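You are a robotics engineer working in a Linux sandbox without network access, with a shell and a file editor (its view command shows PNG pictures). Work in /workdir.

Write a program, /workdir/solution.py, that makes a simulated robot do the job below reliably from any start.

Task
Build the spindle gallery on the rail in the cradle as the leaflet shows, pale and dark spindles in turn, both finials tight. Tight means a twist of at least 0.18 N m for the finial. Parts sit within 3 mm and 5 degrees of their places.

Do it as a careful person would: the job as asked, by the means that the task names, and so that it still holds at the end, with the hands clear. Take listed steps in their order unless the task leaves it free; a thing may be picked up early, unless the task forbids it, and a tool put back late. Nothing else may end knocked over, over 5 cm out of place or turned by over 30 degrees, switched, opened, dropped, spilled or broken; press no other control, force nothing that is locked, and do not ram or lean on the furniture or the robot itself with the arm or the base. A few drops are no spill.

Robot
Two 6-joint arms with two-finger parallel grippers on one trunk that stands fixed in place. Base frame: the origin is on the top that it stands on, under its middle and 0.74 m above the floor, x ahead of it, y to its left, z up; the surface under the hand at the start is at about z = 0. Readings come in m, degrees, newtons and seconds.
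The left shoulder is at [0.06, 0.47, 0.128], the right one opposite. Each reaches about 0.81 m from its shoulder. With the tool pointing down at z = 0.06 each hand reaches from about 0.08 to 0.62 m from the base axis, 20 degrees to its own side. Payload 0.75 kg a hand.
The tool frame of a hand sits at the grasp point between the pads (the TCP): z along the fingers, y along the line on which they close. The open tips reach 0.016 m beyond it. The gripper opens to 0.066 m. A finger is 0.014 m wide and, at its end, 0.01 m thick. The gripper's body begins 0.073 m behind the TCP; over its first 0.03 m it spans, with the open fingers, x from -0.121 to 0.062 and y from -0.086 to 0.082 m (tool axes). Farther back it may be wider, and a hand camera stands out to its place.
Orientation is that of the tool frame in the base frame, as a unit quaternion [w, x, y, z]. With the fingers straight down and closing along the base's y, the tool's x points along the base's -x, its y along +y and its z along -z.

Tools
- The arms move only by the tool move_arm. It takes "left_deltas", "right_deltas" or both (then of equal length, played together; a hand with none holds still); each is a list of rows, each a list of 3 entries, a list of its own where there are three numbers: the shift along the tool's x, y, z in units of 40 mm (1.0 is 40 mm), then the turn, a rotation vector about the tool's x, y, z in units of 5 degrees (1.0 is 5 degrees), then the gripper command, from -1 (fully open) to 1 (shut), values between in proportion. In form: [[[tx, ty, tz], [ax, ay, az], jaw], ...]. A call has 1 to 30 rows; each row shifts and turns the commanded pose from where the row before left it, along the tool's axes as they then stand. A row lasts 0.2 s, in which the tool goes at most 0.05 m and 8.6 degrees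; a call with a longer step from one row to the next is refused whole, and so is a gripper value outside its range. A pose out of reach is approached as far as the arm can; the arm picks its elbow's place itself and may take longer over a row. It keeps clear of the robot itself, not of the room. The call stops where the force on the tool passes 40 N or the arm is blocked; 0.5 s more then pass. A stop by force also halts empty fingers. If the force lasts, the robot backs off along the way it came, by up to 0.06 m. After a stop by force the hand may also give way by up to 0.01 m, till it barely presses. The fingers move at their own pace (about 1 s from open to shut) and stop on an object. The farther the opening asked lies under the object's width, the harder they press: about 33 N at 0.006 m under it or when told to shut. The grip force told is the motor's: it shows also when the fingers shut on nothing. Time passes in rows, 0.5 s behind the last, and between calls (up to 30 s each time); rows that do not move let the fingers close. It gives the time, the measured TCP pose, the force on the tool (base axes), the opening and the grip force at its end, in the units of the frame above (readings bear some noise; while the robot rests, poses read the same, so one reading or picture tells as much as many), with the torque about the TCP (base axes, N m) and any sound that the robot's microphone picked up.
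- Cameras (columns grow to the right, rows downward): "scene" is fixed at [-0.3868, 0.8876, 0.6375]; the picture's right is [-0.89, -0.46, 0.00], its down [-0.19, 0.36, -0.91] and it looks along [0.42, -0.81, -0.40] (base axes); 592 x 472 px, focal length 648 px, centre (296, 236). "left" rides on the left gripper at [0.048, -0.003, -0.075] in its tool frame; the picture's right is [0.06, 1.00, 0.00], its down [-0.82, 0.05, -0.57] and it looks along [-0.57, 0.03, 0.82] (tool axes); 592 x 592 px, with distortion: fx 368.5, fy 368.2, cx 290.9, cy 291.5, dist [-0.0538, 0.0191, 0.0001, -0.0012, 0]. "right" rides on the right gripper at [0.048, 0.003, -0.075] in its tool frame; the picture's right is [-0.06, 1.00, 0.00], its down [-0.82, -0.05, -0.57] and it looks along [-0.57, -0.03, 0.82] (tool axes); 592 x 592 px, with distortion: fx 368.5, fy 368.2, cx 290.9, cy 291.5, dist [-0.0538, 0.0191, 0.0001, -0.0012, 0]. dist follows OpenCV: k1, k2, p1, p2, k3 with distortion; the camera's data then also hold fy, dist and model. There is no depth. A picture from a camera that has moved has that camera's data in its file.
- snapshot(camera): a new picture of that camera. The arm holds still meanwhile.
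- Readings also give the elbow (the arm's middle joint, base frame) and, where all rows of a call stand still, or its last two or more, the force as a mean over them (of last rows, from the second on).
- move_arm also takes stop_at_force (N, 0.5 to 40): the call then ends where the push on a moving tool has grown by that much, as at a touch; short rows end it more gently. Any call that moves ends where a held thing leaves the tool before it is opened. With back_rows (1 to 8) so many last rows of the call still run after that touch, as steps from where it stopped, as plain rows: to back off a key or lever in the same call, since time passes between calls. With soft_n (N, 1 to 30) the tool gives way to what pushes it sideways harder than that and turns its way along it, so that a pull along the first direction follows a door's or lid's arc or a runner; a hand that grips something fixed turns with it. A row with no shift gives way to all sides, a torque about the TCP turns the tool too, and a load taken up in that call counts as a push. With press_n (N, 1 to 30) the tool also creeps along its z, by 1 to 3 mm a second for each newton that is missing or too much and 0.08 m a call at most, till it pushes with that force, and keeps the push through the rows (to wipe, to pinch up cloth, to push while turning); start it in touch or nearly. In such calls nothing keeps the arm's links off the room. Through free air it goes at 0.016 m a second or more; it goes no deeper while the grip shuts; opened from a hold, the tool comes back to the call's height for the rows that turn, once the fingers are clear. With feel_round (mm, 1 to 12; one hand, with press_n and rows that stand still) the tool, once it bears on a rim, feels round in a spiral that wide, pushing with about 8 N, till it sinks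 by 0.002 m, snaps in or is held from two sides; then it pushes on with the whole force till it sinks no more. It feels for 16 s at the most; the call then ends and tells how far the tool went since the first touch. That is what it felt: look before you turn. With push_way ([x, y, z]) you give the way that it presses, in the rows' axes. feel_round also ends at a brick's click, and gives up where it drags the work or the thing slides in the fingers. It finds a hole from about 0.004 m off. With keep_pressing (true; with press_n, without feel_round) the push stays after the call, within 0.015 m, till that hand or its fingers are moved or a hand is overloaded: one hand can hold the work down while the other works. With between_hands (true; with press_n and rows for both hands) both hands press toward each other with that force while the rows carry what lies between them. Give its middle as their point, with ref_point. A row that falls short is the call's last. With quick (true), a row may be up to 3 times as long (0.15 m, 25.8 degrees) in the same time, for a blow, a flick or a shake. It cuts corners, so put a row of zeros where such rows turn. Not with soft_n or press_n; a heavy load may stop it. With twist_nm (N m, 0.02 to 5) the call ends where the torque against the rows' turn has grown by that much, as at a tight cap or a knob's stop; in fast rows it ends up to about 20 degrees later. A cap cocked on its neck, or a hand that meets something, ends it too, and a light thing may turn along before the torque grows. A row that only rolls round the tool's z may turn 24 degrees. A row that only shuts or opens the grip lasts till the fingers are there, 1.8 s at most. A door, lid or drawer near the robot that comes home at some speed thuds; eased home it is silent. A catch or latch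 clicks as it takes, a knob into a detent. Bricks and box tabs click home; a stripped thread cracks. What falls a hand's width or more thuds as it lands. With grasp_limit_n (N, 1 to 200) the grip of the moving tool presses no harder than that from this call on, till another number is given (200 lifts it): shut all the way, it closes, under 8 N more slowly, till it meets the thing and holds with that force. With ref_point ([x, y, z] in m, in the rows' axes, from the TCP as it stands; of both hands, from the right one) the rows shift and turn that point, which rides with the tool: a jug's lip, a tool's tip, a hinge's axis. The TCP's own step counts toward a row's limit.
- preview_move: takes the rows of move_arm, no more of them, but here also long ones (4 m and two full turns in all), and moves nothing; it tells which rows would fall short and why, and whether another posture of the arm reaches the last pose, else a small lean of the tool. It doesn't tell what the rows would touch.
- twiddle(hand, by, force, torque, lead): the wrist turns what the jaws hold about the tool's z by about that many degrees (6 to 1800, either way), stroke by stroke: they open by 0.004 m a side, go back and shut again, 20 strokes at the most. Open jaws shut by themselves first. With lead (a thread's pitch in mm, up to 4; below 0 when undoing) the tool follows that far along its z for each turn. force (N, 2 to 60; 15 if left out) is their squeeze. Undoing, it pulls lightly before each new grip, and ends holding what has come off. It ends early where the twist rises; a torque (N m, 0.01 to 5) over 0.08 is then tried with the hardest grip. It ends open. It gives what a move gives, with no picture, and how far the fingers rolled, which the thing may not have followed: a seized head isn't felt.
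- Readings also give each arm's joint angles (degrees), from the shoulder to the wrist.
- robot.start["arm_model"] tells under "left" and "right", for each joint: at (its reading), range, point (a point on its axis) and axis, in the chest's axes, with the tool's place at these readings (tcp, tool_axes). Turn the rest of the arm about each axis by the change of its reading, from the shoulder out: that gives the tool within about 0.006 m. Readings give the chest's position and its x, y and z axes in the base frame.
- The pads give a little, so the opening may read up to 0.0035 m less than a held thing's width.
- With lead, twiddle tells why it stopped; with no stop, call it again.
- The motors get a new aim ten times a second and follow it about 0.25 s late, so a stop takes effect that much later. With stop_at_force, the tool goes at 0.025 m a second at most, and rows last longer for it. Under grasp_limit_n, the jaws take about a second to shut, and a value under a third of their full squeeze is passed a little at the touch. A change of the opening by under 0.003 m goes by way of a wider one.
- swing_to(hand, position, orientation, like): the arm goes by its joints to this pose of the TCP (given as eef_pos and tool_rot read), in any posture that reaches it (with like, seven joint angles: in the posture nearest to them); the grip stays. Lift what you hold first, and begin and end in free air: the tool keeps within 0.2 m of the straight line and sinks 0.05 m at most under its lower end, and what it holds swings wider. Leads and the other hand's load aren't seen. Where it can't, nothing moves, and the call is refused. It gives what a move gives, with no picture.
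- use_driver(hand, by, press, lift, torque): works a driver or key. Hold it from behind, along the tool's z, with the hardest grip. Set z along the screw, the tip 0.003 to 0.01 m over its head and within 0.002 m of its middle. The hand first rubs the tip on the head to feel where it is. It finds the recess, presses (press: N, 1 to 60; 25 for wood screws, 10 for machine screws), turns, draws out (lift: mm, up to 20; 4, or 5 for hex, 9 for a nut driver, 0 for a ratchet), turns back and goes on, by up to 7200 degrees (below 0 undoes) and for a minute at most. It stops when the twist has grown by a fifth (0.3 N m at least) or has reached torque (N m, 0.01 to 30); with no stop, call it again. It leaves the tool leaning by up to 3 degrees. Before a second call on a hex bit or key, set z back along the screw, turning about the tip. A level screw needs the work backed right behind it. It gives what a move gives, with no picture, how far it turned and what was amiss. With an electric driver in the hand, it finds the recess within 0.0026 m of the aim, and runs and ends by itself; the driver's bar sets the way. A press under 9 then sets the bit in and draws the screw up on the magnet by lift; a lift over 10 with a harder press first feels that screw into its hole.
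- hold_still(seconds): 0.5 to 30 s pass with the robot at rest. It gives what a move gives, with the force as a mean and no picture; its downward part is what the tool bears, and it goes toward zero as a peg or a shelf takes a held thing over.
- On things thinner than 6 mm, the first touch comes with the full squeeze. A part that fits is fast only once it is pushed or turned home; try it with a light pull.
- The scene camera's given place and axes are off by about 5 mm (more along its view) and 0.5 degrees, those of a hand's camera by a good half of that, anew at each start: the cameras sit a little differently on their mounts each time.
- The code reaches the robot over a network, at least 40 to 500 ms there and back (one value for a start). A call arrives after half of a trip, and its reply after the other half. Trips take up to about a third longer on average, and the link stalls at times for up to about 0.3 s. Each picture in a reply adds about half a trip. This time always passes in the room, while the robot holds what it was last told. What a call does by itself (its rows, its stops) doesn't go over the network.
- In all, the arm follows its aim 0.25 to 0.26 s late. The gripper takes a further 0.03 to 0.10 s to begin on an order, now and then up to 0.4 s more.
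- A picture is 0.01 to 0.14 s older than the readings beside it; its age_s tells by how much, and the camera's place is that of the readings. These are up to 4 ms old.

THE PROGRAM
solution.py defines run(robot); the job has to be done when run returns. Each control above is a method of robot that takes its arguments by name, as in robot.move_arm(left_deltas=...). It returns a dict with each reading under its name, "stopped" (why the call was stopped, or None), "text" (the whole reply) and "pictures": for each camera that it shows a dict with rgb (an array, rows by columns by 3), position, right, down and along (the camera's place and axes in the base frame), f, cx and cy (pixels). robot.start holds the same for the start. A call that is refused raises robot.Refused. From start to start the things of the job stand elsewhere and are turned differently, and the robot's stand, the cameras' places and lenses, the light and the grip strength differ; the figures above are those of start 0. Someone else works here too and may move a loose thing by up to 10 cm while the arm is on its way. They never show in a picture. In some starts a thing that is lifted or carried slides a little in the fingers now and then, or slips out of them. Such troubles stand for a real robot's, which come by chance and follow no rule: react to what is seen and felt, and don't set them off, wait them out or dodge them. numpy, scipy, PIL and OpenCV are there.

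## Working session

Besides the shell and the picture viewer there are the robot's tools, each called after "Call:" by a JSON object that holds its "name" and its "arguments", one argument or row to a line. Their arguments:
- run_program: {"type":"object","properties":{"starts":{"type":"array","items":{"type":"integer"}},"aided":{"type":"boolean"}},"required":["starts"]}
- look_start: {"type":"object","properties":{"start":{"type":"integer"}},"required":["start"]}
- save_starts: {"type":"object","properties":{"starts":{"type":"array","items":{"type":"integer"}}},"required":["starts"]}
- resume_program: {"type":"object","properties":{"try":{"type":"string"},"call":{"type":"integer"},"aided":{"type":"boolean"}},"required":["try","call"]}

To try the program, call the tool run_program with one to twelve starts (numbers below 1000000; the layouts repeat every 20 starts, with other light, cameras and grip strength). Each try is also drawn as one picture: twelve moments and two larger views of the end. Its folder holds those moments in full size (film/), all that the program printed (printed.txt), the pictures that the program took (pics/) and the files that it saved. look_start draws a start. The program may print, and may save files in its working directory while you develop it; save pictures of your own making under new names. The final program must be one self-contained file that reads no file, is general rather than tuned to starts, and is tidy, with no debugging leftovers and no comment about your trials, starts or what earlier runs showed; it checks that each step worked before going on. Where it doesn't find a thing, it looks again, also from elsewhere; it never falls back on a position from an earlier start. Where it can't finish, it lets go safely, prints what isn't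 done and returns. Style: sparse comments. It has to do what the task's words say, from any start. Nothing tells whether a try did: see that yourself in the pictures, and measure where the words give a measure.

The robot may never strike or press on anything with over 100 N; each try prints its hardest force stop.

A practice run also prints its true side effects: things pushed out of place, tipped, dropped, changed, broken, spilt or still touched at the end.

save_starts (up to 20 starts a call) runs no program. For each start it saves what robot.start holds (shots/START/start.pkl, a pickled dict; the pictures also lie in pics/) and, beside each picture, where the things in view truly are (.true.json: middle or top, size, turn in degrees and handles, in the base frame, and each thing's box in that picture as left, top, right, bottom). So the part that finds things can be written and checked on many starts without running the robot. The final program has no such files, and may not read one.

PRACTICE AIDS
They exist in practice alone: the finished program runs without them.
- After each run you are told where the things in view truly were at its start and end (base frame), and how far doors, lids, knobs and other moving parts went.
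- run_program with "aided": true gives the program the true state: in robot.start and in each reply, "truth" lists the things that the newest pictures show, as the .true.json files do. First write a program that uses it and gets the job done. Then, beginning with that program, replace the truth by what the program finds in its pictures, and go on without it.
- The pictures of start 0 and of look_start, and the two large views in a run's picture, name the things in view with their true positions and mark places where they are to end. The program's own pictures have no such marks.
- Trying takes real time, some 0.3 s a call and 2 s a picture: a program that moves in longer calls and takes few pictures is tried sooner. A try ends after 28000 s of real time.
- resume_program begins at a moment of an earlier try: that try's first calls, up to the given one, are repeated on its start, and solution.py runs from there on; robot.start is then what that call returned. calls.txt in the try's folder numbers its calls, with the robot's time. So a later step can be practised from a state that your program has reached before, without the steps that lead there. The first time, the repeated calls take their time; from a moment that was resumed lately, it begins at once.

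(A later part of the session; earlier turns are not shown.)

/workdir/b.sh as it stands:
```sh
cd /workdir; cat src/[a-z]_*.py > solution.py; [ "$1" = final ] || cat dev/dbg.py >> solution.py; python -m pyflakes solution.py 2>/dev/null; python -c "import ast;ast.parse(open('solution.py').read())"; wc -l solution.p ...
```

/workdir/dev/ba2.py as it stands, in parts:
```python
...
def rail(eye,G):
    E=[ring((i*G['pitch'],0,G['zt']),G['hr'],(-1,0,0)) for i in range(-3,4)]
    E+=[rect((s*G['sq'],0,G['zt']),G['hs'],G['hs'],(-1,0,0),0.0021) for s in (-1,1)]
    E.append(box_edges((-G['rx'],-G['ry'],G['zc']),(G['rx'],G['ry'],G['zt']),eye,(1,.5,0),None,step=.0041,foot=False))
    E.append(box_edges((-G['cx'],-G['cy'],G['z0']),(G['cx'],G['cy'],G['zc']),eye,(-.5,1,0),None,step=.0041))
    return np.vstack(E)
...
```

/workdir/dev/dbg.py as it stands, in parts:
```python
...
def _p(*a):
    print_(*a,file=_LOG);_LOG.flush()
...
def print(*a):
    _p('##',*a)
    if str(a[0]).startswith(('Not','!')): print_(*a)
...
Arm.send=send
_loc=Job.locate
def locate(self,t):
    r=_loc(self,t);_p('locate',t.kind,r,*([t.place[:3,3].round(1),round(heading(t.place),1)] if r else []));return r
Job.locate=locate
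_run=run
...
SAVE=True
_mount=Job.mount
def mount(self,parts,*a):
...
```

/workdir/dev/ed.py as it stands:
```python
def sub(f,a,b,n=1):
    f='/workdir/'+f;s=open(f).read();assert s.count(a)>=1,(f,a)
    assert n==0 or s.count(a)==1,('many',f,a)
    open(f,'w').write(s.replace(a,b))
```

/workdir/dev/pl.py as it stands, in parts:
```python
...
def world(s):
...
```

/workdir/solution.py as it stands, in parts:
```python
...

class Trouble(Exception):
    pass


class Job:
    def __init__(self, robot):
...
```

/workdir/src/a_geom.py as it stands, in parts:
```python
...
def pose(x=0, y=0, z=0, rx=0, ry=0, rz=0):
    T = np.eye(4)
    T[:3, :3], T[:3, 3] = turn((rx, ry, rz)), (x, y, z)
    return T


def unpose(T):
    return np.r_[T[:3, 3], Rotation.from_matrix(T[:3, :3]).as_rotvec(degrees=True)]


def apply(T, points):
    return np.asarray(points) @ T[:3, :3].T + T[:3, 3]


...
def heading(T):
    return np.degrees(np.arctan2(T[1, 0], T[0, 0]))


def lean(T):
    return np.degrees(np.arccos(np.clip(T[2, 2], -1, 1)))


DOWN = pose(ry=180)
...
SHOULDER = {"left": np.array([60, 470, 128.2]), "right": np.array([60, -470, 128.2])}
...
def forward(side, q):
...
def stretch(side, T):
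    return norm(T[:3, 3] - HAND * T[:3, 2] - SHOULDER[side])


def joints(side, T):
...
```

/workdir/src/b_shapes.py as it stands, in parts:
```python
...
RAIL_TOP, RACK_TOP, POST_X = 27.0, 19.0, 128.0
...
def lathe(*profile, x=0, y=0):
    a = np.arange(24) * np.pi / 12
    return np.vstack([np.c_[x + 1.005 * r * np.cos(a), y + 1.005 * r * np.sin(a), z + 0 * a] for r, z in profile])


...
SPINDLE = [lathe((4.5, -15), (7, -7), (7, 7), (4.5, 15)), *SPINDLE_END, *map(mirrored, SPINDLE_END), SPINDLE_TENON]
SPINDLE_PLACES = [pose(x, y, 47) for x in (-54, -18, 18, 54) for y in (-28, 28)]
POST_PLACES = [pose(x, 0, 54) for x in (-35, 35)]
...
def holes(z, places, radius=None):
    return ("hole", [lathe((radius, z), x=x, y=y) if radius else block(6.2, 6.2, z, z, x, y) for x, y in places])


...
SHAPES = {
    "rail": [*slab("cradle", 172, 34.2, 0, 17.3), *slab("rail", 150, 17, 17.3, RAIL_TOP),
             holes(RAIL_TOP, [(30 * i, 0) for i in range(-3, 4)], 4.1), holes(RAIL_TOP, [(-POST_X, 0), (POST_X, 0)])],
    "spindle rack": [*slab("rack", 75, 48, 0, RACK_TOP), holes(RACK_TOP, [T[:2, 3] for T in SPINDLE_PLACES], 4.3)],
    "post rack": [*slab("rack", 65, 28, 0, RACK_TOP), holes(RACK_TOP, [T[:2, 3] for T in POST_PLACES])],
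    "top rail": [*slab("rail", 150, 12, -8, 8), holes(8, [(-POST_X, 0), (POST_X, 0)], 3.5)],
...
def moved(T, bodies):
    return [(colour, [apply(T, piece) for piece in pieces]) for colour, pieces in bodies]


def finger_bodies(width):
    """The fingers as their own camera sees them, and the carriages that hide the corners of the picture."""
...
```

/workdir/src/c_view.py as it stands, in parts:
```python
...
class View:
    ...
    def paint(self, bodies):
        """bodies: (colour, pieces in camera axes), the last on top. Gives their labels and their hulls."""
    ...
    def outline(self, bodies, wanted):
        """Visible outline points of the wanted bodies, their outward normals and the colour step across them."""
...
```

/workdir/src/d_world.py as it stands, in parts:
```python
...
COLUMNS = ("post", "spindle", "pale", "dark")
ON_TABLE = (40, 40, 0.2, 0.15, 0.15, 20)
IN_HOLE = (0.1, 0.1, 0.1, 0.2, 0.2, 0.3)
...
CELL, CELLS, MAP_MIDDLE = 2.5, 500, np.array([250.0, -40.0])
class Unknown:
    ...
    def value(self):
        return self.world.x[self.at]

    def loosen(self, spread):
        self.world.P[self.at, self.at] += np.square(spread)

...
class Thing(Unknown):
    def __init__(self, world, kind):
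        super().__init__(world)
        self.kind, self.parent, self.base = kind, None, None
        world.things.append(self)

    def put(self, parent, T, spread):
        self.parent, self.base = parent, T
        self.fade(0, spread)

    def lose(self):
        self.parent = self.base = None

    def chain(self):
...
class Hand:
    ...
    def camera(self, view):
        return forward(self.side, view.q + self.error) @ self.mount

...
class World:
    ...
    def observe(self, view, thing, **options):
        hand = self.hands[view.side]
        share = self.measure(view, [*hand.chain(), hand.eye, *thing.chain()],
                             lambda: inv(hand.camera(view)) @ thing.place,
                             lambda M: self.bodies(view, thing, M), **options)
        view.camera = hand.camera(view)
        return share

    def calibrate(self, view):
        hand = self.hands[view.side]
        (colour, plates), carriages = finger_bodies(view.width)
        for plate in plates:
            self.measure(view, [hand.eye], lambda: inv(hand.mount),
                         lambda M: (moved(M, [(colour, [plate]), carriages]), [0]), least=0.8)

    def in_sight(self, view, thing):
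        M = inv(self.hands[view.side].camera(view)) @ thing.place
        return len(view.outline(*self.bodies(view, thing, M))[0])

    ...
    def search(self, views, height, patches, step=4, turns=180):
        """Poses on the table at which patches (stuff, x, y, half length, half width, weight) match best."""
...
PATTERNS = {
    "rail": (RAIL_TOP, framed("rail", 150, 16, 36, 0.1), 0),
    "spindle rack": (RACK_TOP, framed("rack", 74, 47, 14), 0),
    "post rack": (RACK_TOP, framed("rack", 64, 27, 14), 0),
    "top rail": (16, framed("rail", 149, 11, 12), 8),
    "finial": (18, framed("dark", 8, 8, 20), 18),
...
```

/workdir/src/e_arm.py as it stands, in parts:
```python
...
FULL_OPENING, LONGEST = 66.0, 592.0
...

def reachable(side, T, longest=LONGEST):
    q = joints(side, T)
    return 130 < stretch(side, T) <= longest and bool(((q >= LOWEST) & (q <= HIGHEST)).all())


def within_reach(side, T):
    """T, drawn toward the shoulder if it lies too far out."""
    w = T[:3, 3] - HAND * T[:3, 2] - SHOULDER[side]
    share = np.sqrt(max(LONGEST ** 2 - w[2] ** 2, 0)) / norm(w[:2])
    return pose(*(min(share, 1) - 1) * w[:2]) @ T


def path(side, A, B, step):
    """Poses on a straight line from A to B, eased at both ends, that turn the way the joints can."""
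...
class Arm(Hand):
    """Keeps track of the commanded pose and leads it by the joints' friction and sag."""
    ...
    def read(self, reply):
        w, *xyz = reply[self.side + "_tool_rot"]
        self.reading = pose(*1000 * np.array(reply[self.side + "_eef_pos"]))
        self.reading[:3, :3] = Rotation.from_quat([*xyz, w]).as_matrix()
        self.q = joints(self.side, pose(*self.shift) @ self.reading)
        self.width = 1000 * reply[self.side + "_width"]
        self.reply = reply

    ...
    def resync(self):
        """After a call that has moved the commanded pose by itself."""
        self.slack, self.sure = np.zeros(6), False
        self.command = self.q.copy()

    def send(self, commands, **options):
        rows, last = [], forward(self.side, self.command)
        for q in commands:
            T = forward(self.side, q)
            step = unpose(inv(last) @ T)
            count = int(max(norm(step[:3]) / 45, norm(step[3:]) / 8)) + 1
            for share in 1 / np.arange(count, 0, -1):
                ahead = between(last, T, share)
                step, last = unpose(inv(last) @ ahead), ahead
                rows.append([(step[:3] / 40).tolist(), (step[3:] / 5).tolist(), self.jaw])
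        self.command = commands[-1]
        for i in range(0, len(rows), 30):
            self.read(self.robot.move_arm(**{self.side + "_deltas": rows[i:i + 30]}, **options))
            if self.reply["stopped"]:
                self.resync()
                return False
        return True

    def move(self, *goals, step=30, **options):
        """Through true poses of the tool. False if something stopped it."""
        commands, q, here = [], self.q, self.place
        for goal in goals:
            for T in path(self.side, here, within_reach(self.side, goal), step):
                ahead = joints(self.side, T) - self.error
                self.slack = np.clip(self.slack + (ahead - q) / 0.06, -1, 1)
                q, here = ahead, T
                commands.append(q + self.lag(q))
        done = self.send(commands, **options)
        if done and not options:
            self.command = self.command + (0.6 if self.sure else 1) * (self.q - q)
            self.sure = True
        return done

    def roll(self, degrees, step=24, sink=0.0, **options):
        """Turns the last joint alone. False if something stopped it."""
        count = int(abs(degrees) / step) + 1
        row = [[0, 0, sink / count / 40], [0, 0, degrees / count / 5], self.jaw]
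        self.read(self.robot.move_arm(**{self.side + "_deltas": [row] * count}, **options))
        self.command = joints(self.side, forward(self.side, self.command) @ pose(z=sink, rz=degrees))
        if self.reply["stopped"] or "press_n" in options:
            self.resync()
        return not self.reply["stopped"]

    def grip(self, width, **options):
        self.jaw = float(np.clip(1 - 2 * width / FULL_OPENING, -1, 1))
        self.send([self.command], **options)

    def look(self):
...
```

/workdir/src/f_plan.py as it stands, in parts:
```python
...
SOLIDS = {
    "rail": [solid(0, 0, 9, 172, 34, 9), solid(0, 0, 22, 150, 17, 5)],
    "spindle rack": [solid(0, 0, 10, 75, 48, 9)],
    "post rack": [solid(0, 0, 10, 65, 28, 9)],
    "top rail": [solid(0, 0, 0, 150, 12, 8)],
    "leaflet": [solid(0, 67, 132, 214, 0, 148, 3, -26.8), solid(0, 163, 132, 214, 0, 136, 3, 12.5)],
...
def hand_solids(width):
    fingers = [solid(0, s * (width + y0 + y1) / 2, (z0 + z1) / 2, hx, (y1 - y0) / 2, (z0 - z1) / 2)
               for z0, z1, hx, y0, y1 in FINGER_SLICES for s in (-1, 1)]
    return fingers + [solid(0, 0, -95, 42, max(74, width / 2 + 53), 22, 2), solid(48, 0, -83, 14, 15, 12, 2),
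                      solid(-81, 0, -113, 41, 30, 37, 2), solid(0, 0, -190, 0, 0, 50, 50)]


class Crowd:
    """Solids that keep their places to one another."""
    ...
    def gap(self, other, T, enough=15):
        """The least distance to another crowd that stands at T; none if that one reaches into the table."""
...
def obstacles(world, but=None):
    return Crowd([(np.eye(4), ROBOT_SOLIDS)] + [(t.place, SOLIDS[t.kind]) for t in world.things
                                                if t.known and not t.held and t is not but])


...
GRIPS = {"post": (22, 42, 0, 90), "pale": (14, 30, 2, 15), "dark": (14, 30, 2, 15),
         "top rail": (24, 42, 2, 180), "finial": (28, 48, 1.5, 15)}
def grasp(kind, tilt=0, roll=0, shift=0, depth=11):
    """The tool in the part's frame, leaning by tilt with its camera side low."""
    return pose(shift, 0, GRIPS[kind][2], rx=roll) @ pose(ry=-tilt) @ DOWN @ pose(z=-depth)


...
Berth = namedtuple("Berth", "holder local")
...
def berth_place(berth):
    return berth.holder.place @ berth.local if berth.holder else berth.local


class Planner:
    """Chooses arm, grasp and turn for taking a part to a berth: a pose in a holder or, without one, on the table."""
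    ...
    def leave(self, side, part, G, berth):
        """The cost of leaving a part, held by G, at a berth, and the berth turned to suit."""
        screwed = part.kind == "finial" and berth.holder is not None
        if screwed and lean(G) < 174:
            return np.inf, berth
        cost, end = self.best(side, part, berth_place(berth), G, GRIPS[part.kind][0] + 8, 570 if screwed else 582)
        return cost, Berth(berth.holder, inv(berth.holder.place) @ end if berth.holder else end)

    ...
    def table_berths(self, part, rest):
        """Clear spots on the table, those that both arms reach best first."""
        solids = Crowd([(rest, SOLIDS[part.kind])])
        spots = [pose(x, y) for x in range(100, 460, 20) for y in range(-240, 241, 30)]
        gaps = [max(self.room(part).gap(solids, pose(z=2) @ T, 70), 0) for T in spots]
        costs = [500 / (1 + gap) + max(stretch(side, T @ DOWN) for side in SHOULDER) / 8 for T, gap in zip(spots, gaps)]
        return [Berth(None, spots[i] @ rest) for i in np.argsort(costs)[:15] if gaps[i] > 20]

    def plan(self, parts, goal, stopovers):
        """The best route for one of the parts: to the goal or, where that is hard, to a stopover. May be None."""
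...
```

```bash
cd /workdir && cp src/g_job.py dev/g_old.py && python - <<'E'
exec(open('dev/ed.py').read())
sub('src/e_arm.py','''def reachable(side''','''class Trouble(Exception):
    pass


def reachable(side''')
sub('src/e_arm.py','''    def send(self, commands, **options):''','''    def play_rows(self, rows, options):
        """False if the stop that the options ask for came; any other stop is a trouble."""
        try:
            self.read(self.robot.move_arm(**{self.side + "_deltas": rows}, **options))
        except self.robot.Refused as refusal:
            self.resync()
            raise Trouble(f"a move was refused: {refusal}")
        if self.reply["stopped"]:
            self.resync()
            if not {"stop_at_force", "twist_nm"} & set(options):
                raise Trouble(self.reply["stopped"])
        return not self.reply["stopped"]

    def send(self, commands, **options):''')
sub('src/e_arm.py','''        for i in range(0, len(rows), 30):
            self.read(self.robot.move_arm(**{self.side + "_deltas": rows[i:i + 30]}, **options))
            if self.reply["stopped"]:
                self.resync()
                return False
        return True
''','''        return all(self.play_rows(rows[i:i + 30], options) for i in range(0, len(rows), 30))
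''')
sub('src/e_arm.py','''        """Through true poses of the tool. False if something stopped it."""
''','''        """Through true poses of the tool."""
''')
sub('src/e_arm.py','''        done = self.send(commands, **options)
        if done and not options:
''','''        done = self.send(commands, **options)
        if not options and goals[-1][2, 3] < height + 1:
''')
sub('src/e_arm.py','''        for goal in goals:
            for T in''','''        for goal in goals:
            height = here[2, 3]
            for T in''')
sub('src/e_arm.py','''        """Turns the last joint alone. False if something stopped it."""
''','''        """Turns the last joint alone."""
''')
sub('src/e_arm.py','''        self.read(self.robot.move_arm(**{self.side + "_deltas": [row] * count}, **options))
        self.command = joints(self.side, forward(self.side, self.command) @ pose(z=sink, rz=degrees))
        if self.reply["stopped"] or "press_n" in options:
            self.resync()
        return not self.reply["stopped"]
''','''        self.command = joints(self.side, forward(self.side, self.command) @ pose(z=sink, rz=degrees))
        done = self.play_rows([row] * count, options)
        if "press_n" in options:
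            self.resync()
        return done
''')
sub('src/d_world.py','''    def calibrate(self, view):''','''    def follow(self, view, thing, spread, guesses=()):
        """Observes a thing that has most likely stayed put, but may have shifted by spread or to one of the guesses."""
        x, P, base, trials = self.x, self.P, thing.base, []
        for guess in (None, pose(), *guesses):
            self.x, self.P, thing.base = x.copy(), P.copy(), base
            if guess is not None:
                thing.put(thing.parent, thing.local @ guess, spread)
            share = self.observe(view, thing, least=0.45)
            if share is None and guess is None:
                return None
            trials.append(((share or 0) - 0.08 * (guess is not None), share or 0, self.x, self.P, thing.base))
            if max(t[1] for t in trials) > (0.85 if guess is None else 0.6):
                break
        _, share, self.x, self.P, thing.base = max(trials, key=lambda t: t[0])
        view.camera = self.hands[view.side].camera(view)
        return share

    def calibrate(self, view):''')
E
cat > src/g_job.py <<'E'
# ---------------------------------------------------------------- finding things

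LOOKOUTS = ((170, 140, 0), (280, 160, 0), (270, 340, 0), (80, 250, 0), (140, 260, -90), (200, 10, 0),
            (380, 280, 0), (330, 450, 0), (170, 400, -60))
CRUISE = 115


class Scout:
    """Moves the arms about, one at a time, and keeps the map up to date."""

    def __init__(self, robot):
        self.world = World()
        self.arms = {side: Arm(robot, self.world, side) for side in SHOULDER}
        self.rail, self.leaflet, self.spindle_rack, self.post_rack, self.top = (
            Thing(self.world, kind) for kind in ("rail", "leaflet", "spindle rack", "post rack", "top rail"))
        self.posts = [Thing(self.world, "post") for _ in POST_PLACES]
        self.spindles = [Thing(self.world, "spindle") for _ in SPINDLE_PLACES]
        self.finials = [Thing(self.world, "finial") for _ in range(2)]
        self.racks = {self.post_rack: POST_PLACES, self.spindle_rack: SPINDLE_PLACES}
        for (rack, places), parts in zip(self.racks.items(), (self.posts, self.spindles)):
            for part, T in zip(parts, places):
                part.put(rack, T, IN_HOLE)
        self.views, self.busy = [], None

    def load(self, arm):
        return next((t for t in self.world.things if t.parent is arm), None)

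    def travel(self, arm, goal):
        """Up, across at the lowest height that is clear, and down."""
        if self.busy not in (arm, None):
            self.park(self.busy)
        self.busy, part = arm, self.load(arm)
        hand = Crowd([(np.eye(4), hand_solids(arm.width))] + ([(part.local, SOLIDS[part.kind])] if part else []))
        room, here, routes = obstacles(self.world), arm.place, []
        least = max(T[2, 3] + max(CRUISE - apply(T, hand.points)[:, 2].min(), 0) for T in (here, goal))
        for z in np.arange(least, max(least + 1, 345), 20):
            A, B = (within_reach(arm.side, pose(z=z - T[2, 3]) @ T) for T in (here, goal))
            routes.append((min(room.gap(hand, T) for T in path(arm.side, A, B, 20)), A, B))
            if routes[-1][0] >= 15:
                break
        _, A, B = max(routes, key=lambda r: r[0])
        arm.move(*[T for T, end in ((A, here), (B, goal)) if norm(T - end) > 1], goal, step=30 if part else 40)

    def park(self, arm):
        self.busy = None
        self.travel(arm, pose(300, SHOULDER[arm.side][1], 290) @ DOWN)
        self.busy = None

    def lookout(self, side, x, y, yaw=0):
        arm = self.arms[side]
        self.travel(arm, pose(x, y, 300, rz=yaw) @ DOWN)
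        if arm.width < 64 and not self.load(arm):
            arm.grip(FULL_OPENING)
        view = arm.look()
        if arm.width > 64:
            self.world.calibrate(view)
        self.anchor(view)
        self.views.append(view)

    def lookouts(self, side):
        sign = 1 if side == "left" else -1
        return [(side, x, sign * y, sign * yaw) for x, y, yaw in LOOKOUTS]

    def anchor(self, view):
        self.arms[view.side].advance(view.q)
        view.camera = self.arms[view.side].camera(view)
        if self.rail.known and self.world.in_sight(view, self.rail) > 150:
            self.world.observe(view, self.rail, least=0.7)

    def locate(self, thing):
        """Searches the pictures at hand for a thing and checks what it finds against its outline."""
        height, patches, z = PATTERNS[thing.kind]
        turns = {"leaflet": 360, "finial": 1}.get(thing.kind, 180)
        for score, T in self.world.search(self.views, height, patches, turns=turns):
            if score < 0.5:
                break
            if turns == 180 and T[:2, 0] @ thing.last[:2, 0] < 0:
                T = T @ pose(rz=180)
            last = thing.last
            thing.put(None, T @ pose(z=z), ON_TABLE)
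            if thing.kind == "leaflet":
                return True
            for view in sorted(self.views, key=lambda v: -self.world.in_sight(v, thing))[:2]:
                self.arms[view.side].advance(view.q)
                if (self.world.observe(view, thing, least=0.6, widest=10) or 0) >= 0.6:
                    return True
            thing.lose()
            thing.last = last
        return False

    def find(self, thing):
        """Looks from one place after another, those near where the thing was last seen first."""
        near = thing.last[:2, 3]
        spots = self.lookouts("left") + self.lookouts("right")
        spots.sort(key=lambda spot: norm(near - (spot[1] + 40, spot[2])))
        for spot in spots:
            self.lookout(*spot)
            if self.locate(thing):
                return
        raise Trouble(f"the {thing.kind} is nowhere to be seen")

    def survey(self):
        for arm in self.arms.values():
            arm.move(pose(z=max(290 - arm.place[2, 3], 5)) @ arm.place)
        self.park(self.arms["left"])
        for side in ("right", "left"):
            for spot in self.lookouts(side)[3::-1]:
                self.lookout(*spot)
        if not (self.rail.known or self.locate(self.rail)):
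            self.find(self.rail)
        for view in sorted(self.views, key=lambda v: -self.world.in_sight(v, self.rail)) * 2:
            self.anchor(view)
        for thing in (self.leaflet, *self.racks, self.top, *self.finials):
            if not (thing.known or self.locate(thing)):
                self.find(thing)

    def sort_spindles(self):
        """Tells the rack's places apart: three dark spindles, four pale ones and an empty hole."""
        rack, tones = self.spindle_rack, [[] for _ in self.spindles]
        arm = self.arms["left" if rack.place[1, 3] > 0 else "right"]
        for dx, dy in ((-20, 0), (10, 40), (10, -40), (-50, 0)):
            self.travel(arm, pose(rack.place[0, 3] + dx, rack.place[1, 3] + dy, 250) @ DOWN)
            view = arm.look()
            self.see(view, rack)
            to_camera = inv(view.camera)
            order = sorted(range(len(self.spindles)), key=lambda i: -norm((to_camera @ self.spindles[i].place)[:3, 3]))
            bodies = moved(to_camera @ rack.place, SHAPES[rack.kind][1:2])
            for i in order:
                bodies += moved(to_camera @ self.spindles[i].place, [("hole", [lathe((3, -28))]), ("pale", SPINDLE[:3])])
            hidden = [(None, pieces) for _, pieces in moved(inv(arm.mount), finger_bodies(view.width))]
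            light = np.log(view.image + 10).mean(-1)
            labels = view.paint(bodies + hidden)[0]
            wood = np.median(light[labels == 1])
            for k, i in enumerate(order):
                hole = view.paint(bodies[:2 * k + 2] + [(None, [])] + bodies[2 * k + 3:] + hidden)[0] == 2 * k + 2
                body = labels == 2 * k + 3
                if hole.sum() > 12 and body.sum() > 60:
                    tones[i].append((np.median(light[body]) - wood, np.median(light[hole]) - wood))
            if all(tones):
                body, hole = np.array([np.mean(t, 0) for t in tones]).T
                order = np.argsort(body)
                rest = order[3:][np.argsort(hole[order[3:]])]
                if body[order[3]] - body[order[2]] > 0.2 and hole[rest[1]] - hole[rest[0]] > 0.15:
                    for i, spindle in enumerate(self.spindles):
                        spindle.kind = "dark" if i in order[:3] else "pale"
                    self.spindles.pop(rest[0]).lose()
                    return
        raise Trouble("the spindles cannot be told apart")

    def see(self, view, thing, least=0.5):
        """Brings the place of a thing on the table up to date."""
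        if thing is self.rail:
            share = self.world.observe(view, thing, least=0.5)
        else:
            thing.loosen((1.5, 1.5, 0, 0, 0, 0.7))
            share = self.world.follow(view, thing, (10, 10, 0.2, 0.15, 0.15, 6))
            if (share or 0) < least:
                thing.lose()
                raise Trouble(f"the {thing.kind} is not where it was")


# ---------------------------------------------------------------- the job

# For each part: the points that have to find their holes, and how far they sink from there to the seat.
FEET = {"post": ([(0, 0, -49)], 14), "pale": ([(0, 0, -38)], 10), "dark": ([(0, 0, -38)], 10),
        "top rail": ([(-POST_X, 0, -8), (POST_X, 0, -8)], 27), "finial": ([(0, 0, -18)], 11)}
NUDGES = ((0, 0), (0, 0), (1.5, 0), (-1.5, 0), (0, 1.2), (0, -1.2), (3, 0), (-3, 0))
SLIDES = [pose(x, 0, z, ry=tilt) for x, z, tilt in ((0, -7, 0), (0, 7, 0), (0, 0, 9), (0, 0, -9), (6, 0, 0), (-6, 0, 0),
                                                    (0, -14, 0), (0, 0, 20), (0, 0, -20))]
FINIAL_Z, STROKE = 117, 150


def misfit(part, berth):
    """How far the part's feet are from their places in a berth: x, y and z for each."""
    feet = FEET[part.kind][0]
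    return apply(inv(berth_place(berth)) @ part.place, feet) - feet


class Job(Scout):
    def __init__(self, robot):
        super().__init__(robot)
        self.steps, self.done = [], []

    def list_steps(self):
        """The leaflet's order; within each step, the seats that are hardest to reach come first."""
        rightward = 1 if self.rail.place[1, 0] < 0 else -1
        rows = (("post", (-POST_X, POST_X), 62), ("pale", (90, 30, -30, -90), 55), ("dark", (60, 0, -60), 55),
                ("top rail", (0,), 91), ("finial", (-POST_X, POST_X), FINIAL_Z))
        self.steps = [(kind, Berth(self.rail, pose(rightward * x, 0, z))) for kind, xs, z in rows for x in xs]

    def occupant(self, berth):
        place = berth_place(berth)[:3, 3]
        return next((t for t in self.world.things if t.parent is berth.holder and t.known
                     and norm(t.place[:3, 3] - place) < 14), None)

    def stopovers(self, planner, part):
        if part.kind not in COLUMNS:
            return planner.table_berths(part, pose(z=PATTERNS[part.kind][2], rz=90))
        rack = self.post_rack if part.kind == "post" else self.spindle_rack
        berths = [seat for kind, seat in self.steps[len(self.done) + 1:] if kind == part.kind]
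        return [b for b in berths + [Berth(rack, T) for T in self.racks[rack]] if not self.occupant(b)]

    def pick(self, route):
        arm, part, G = self.arms[route.side], route.part, route.grasp
        support, opening = part.parent or part, GRIPS[part.kind][1]
        part.put(part.parent, part.local @ inv(part.place) @ route.begin,
                 IN_HOLE if part.parent else (3, 3, 0.2, 0.15, 0.15, 1))
        self.travel(arm, pose(z=max(145 - (part.place @ G)[2, 3], 60)) @ part.place @ G)
        arm.grip(opening, grasp_limit_n=200)
        self.see(arm.look(), support, 0.55)
        for height in (35, 12, 0, 10, 0, 10, 0):
            arm.move(pose(z=height) @ part.place @ G, step=15)
            self.see(arm.look(), support, 0.4)
            off = unpose(inv(part.place @ G) @ arm.place)
            if height == 0 and norm(off[:2]) < 2 and abs(off[2]) < 2.5:
                break
        arm.grip(0)
        if not self.holds(arm, part):
            raise Trouble(f"the fingers missed the {part.kind}")
        local = inv(arm.place) @ part.place
        local[1, 3] = 0
        part.put(arm, local, (1.5, 1, 1.5, 3, 3, 2 if GRIPS[part.kind][3] > 15 else 0.1))
        arm.move(pose(z=16) @ arm.place, step=8)
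        arm.move(pose(z=35) @ arm.place, step=15)
        self.check_hold(arm, part)

    def holds(self, arm, part):
        return abs(arm.width + 1.2 - GRIPS[part.kind][0]) < 2.8

    def check_hold(self, arm, part):
        """Takes a picture and measures in it how the part lies in the fingers."""
        view = arm.look()
        if not self.holds(arm, part):
            raise Trouble(f"the {part.kind} has slipped out")
        part.loosen((0.2, 0.05, 0.2, 0.1, 0.4, 0.05))
        self.world.follow(view, part, (2.5, 0.5, 3, 0.7, 4, 0.5), SLIDES)
        return view

    def sight(self, arm, part, berth):
        view = self.check_hold(arm, part)
        self.see(view, berth.holder, 0.3)
        return misfit(part, berth)

    def insert(self, arm, part, berth):
        """Lines the held part up over its holes and pushes it home; a finial only as far as its thread."""
        depth, home = FEET[part.kind][1], 8 if part.kind == "finial" else 1.5

        def tool(x, y, height):
            return berth_place(berth) @ pose(x, y, height) @ inv(part.local)

        self.travel(arm, tool(0, 0, depth + 22))
        for attempt, nudge in enumerate(NUDGES):
            self.sight(arm, part, berth)
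            if part is self.top:  # it hides the gallery from straight above
                for y in (35, -35):
                    arm.move(tool(0, y, depth + 18), step=15)
                    self.sight(arm, part, berth)
            for height in (10, 5, 4, 4, 4):
                arm.move(tool(*nudge, depth + height), step=10)
                off = self.sight(arm, part, berth)
                print("  hover", off.round(1).tolist())
                if height < 10 and norm(off[:, :2] - nudge, axis=1).max() < 0.9:
                    break
            for height, limit in ((depth - 7, depth - 3.5), (-4, home))[part is not self.top:]:
                arm.move(tool(*nudge, height), step=1.5, stop_at_force=14)
                off = self.sight(arm, part, berth)
                print("  pushed", off.round(1).tolist())
                if off[:, 2].max() > limit or norm(off[:, :2], axis=1).max() > 4:
                    break
            else:
                return
            print("! retry", part.kind, off.round(1).tolist())
            arm.move(pose(z=depth + 18 - off[:, 2].mean()) @ arm.place, step=8)
        raise Trouble(f"the {part.kind} does not go into its seat")

    def set_down(self, arm, part, berth):
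        def tool(height):
            return pose(z=height) @ berth.local @ inv(part.local)

        self.travel(arm, tool(40))
        self.anchor(self.check_hold(arm, part))
        arm.move(tool(12), step=10)
        arm.move(tool(-8), step=1.5, stop_at_force=12)

    def deliver(self, arm, part, berths):
        """Takes the held part to the first of the berths that its grasp allows, and leaves it there."""
        planner = Planner(self.world)
        options = (planner.leave(arm.side, part, inv(part.local), b) for b in berths + self.stopovers(planner, part))
        berth = next((b for cost, b in options if cost < np.inf), None)
        if berth is None:
            raise Trouble(f"there is no place to leave the {part.kind}")
        if berth.holder is None:
            self.set_down(arm, part, berth)
            arm.grip(GRIPS[part.kind][0] + 14)
            part.put(None, pose(*(part.place - berth.local)[:2, 3]) @ berth.local, (3, 3, 0.2, 0.15, 0.15, 1))
            arm.move(pose(z=40) @ arm.place, step=15)
            self.see(arm.look(), part)
        elif part.kind == "finial":
            self.insert(arm, part, berth)
            arm.roll(STROKE - arm.q[5], twist_nm=0.08, grasp_limit_n=15, press_n=5)
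            part.put(self.rail, berth.local @ pose(z=5), (0.2, 0.2, 1.5, 0.2, 0.2, 0.1))
        else:
            self.insert(arm, part, berth)
            arm.grip(GRIPS[part.kind][0] + 10)
            part.put(*berth, IN_HOLE)
            arm.move(pose(z=30) @ arm.place, step=15)
            self.confirm(arm, part)

    def confirm(self, arm, part):
        """Measures how a part that was let go stands in its holes."""
        if part is self.top:
            arm.move(pose(z=10) @ arm.place @ pose(y=40), step=15)
        view = arm.look()
        self.see(view, part.parent, 0.3)
        part.loosen((0.2, 0.2, 1.5, 0.5, 0.5, 0.3))
        share = self.world.follow(view, part, (0.5, 0.5, 5, 2, 2, 0.5))
        print("  confirm", part.kind, share, part.value.round(1))

    def regrip(self, arm, finial, force):
        """Opens, winds the wrist back and takes the finial afresh. Gives the finial's height over its seat."""
        arm.grip(38)
        arm.roll(-STROKE - arm.q[5])
        for tries_left in (2, 1, 0):
            view = arm.look()
            self.see(view, self.rail)
            finial.loosen((0.1, 0.1, 1, 0, 0, 0))
            if (self.world.follow(view, finial, (0.5, 0.5, 4, 0.5, 0.5, 0.1)) or 0) < 0.3:
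                raise Trouble("the finial is not on its stud")
            goal = pose(*finial.place[:3, 3], rz=heading(arm.place @ DOWN)) @ grasp("finial")
            off = unpose(inv(goal) @ arm.place)
            print("  finial at", round(finial.local[2, 3] - FINIAL_Z, 2), "hand off", off.round(1))
            if norm(off[:2]) < 1.8 and abs(off[2]) < 2.5 or not tries_left:
                break
            arm.move(pose(z=10) @ goal, step=10)
            arm.move(goal, step=10)
        arm.grip(0, grasp_limit_n=force)
        if not self.holds(arm, finial):
            raise Trouble("the fingers missed the finial")
        return finial.local[2, 3] - FINIAL_Z

    def screw(self, finial):
        """Runs a finial down its stud with a light grip, then tightens it with the full one."""
        arm = self.arms[min(SHOULDER, key=lambda side: stretch(side, finial.place @ DOWN))]
        arm = self.busy if self.busy and norm(self.busy.place[:3, 3] - finial.place[:3, 3]) < 25 else arm
        if norm(arm.place[:3, 3] - finial.place[:3, 3]) > 25:
            goal = pose(*finial.place[:3, 3]) @ grasp("finial")
            self.travel(arm, pose(z=45) @ goal)
            arm.grip(48)
            for height in (15, 0):
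                self.see(arm.look(), self.rail)
                arm.move(pose(z=height) @ pose(*finial.place[:3, 3]) @ grasp("finial"), step=15)
        snug, twist = False, 0.27
        for _ in range(20):
            height = self.regrip(arm, finial, 200 if snug else 15)
            if not (snug and height < 1.5):
                feed = {"press_n": 5} if height > 4 else {"sink": 0.8}
                snug = not arm.roll(STROKE - arm.q[5], twist_nm=0.08, grasp_limit_n=15, **feed)
            elif arm.roll(140, step=5, twist_nm=twist):
                twist = 0.22
            else:
                print("  tight", arm.reply[arm.side + "_ft_torque"], arm.q[5].round(1), arm.reply["stopped"][:150])
                arm.move(pose(z=-4) @ arm.place, step=1.5, stop_at_force=12)
                arm.grip(48)
                arm.move(pose(z=45) @ arm.place, step=15)
                return
        raise Trouble("the finial does not come tight")

    def advance(self):
        """Does the next thing that the state of the work calls for."""
        if not self.steps:
            self.survey()
            return self.list_steps()
        if len(self.spindles) == len(SPINDLE_PLACES) and self.spindle_rack.known:
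            return self.sort_spindles()
        kind, seat = self.steps[len(self.done)]
        if self.busy and self.load(self.busy):
            return self.deliver(self.busy, self.load(self.busy), [seat])
        for thing in (*self.racks, self.top, *self.finials):
            if not thing.known:
                self.views = []
                return self.find(thing)
        part = self.occupant(seat)
        if part and kind == "finial":
            self.screw(part)
            return self.done.append(part)
        if part and part.local[2, 3] - seat.local[2, 3] < 2.2:
            return self.done.append(part)
        planner = Planner(self.world)
        parts = [part] if part else [t for t in self.world.things if t.kind == kind and t.known and t not in self.done]
        route = planner.plan(parts, seat, lambda part: self.stopovers(planner, part))
        if not route:
            raise Trouble(f"there is no way to bring the {kind} to its seat")
        print(kind, route.side, round(route.cost, 1), "lean", round(180 - lean(route.grasp)), route.berth.local[:3, 3])
        self.pick(route)
        self.deliver(self.arms[route.side], route.part, [route.berth, seat])

    def back_off(self):
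        """Lifts the hand out of the work, and notes it if a part has left the fingers."""
        arm = self.busy
        if arm:
            part = self.load(arm)
            if part and not self.holds(arm, part):
                part.lose()
            if not self.load(arm):
                arm.grip(arm.width + 10)
            arm.move(pose(z=np.clip(200 - arm.place[2, 3], 10, 70)) @ arm.place, step=15)

    def work(self):
        troubled, troubles = False, 0
        for _ in range(80):
            try:
                if troubled:
                    self.back_off()
                troubled = False
                self.advance()
            except Trouble as trouble:
                print("! Trouble:", trouble)
                troubled, troubles = True, troubles + 1
            if troubles > 8 or self.steps and len(self.done) == len(self.steps):
                break


def run(robot):
    job = Job(robot)
    job.work()
    if job.busy:
        job.park(job.busy)
    for kind, _ in job.steps[len(job.done):]:
        print("Not done:", kind)
E
python - <<'E'
exec(open('/workdir/dev/ed.py').read())
sub('src/d_world.py','''        self.kind, self.parent, self.base = kind, None, None
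''','''        self.kind, self.parent, self.base, self.last = kind, None, None, pose(*MAP_MIDDLE)
''')
sub('src/d_world.py','''    def lose(self):
        self.parent = self.base = None
''','''    def lose(self):
        self.last, self.parent, self.base = self.place, None, None
''')
s=open('/workdir/dev/dbg.py').read()
s=s[:s.index('_mount=Job.mount')]+'''_ls=Job.list_steps
def list_steps(self):
    _ls(self);self.steps=[s for s in self.steps if s[0] not in SKIP]
Job.list_steps=list_steps
_roll=Arm.roll
def roll(self,d,*a,**o):
    r=_roll(self,d,*a,**o);_p('   roll',round(d),o,'q5',self.q[5].round(1),'T',self.reply[self.side+'_ft_torque'],'F',self.reply[self.side+'_ft_force'],'w',round(self.width,1),(self.reply['stopped'] or '')[:100]);return r
Arm.roll=roll
_fol=World.follow
def follow(self,view,thing,*a):
    b=thing.base;l=thing.local;s=_fol(self,view,thing,*a)
    if thing.base is not b: print('! shifted',view.n,thing.kind,'held' if thing.held else '',s and round(s,2),unpose(inv(l)@thing.local).round(1))
    return s
World.follow=follow
SKIP=()
'''
s=s.replace("_loc=Job.locate","_loc=Scout.locate").replace("Job.locate=locate","Scout.locate=locate")
open('/workdir/dev/dbg.py','w').write(s)
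E
sh b.sh
```

```text
1398 solution.py
```

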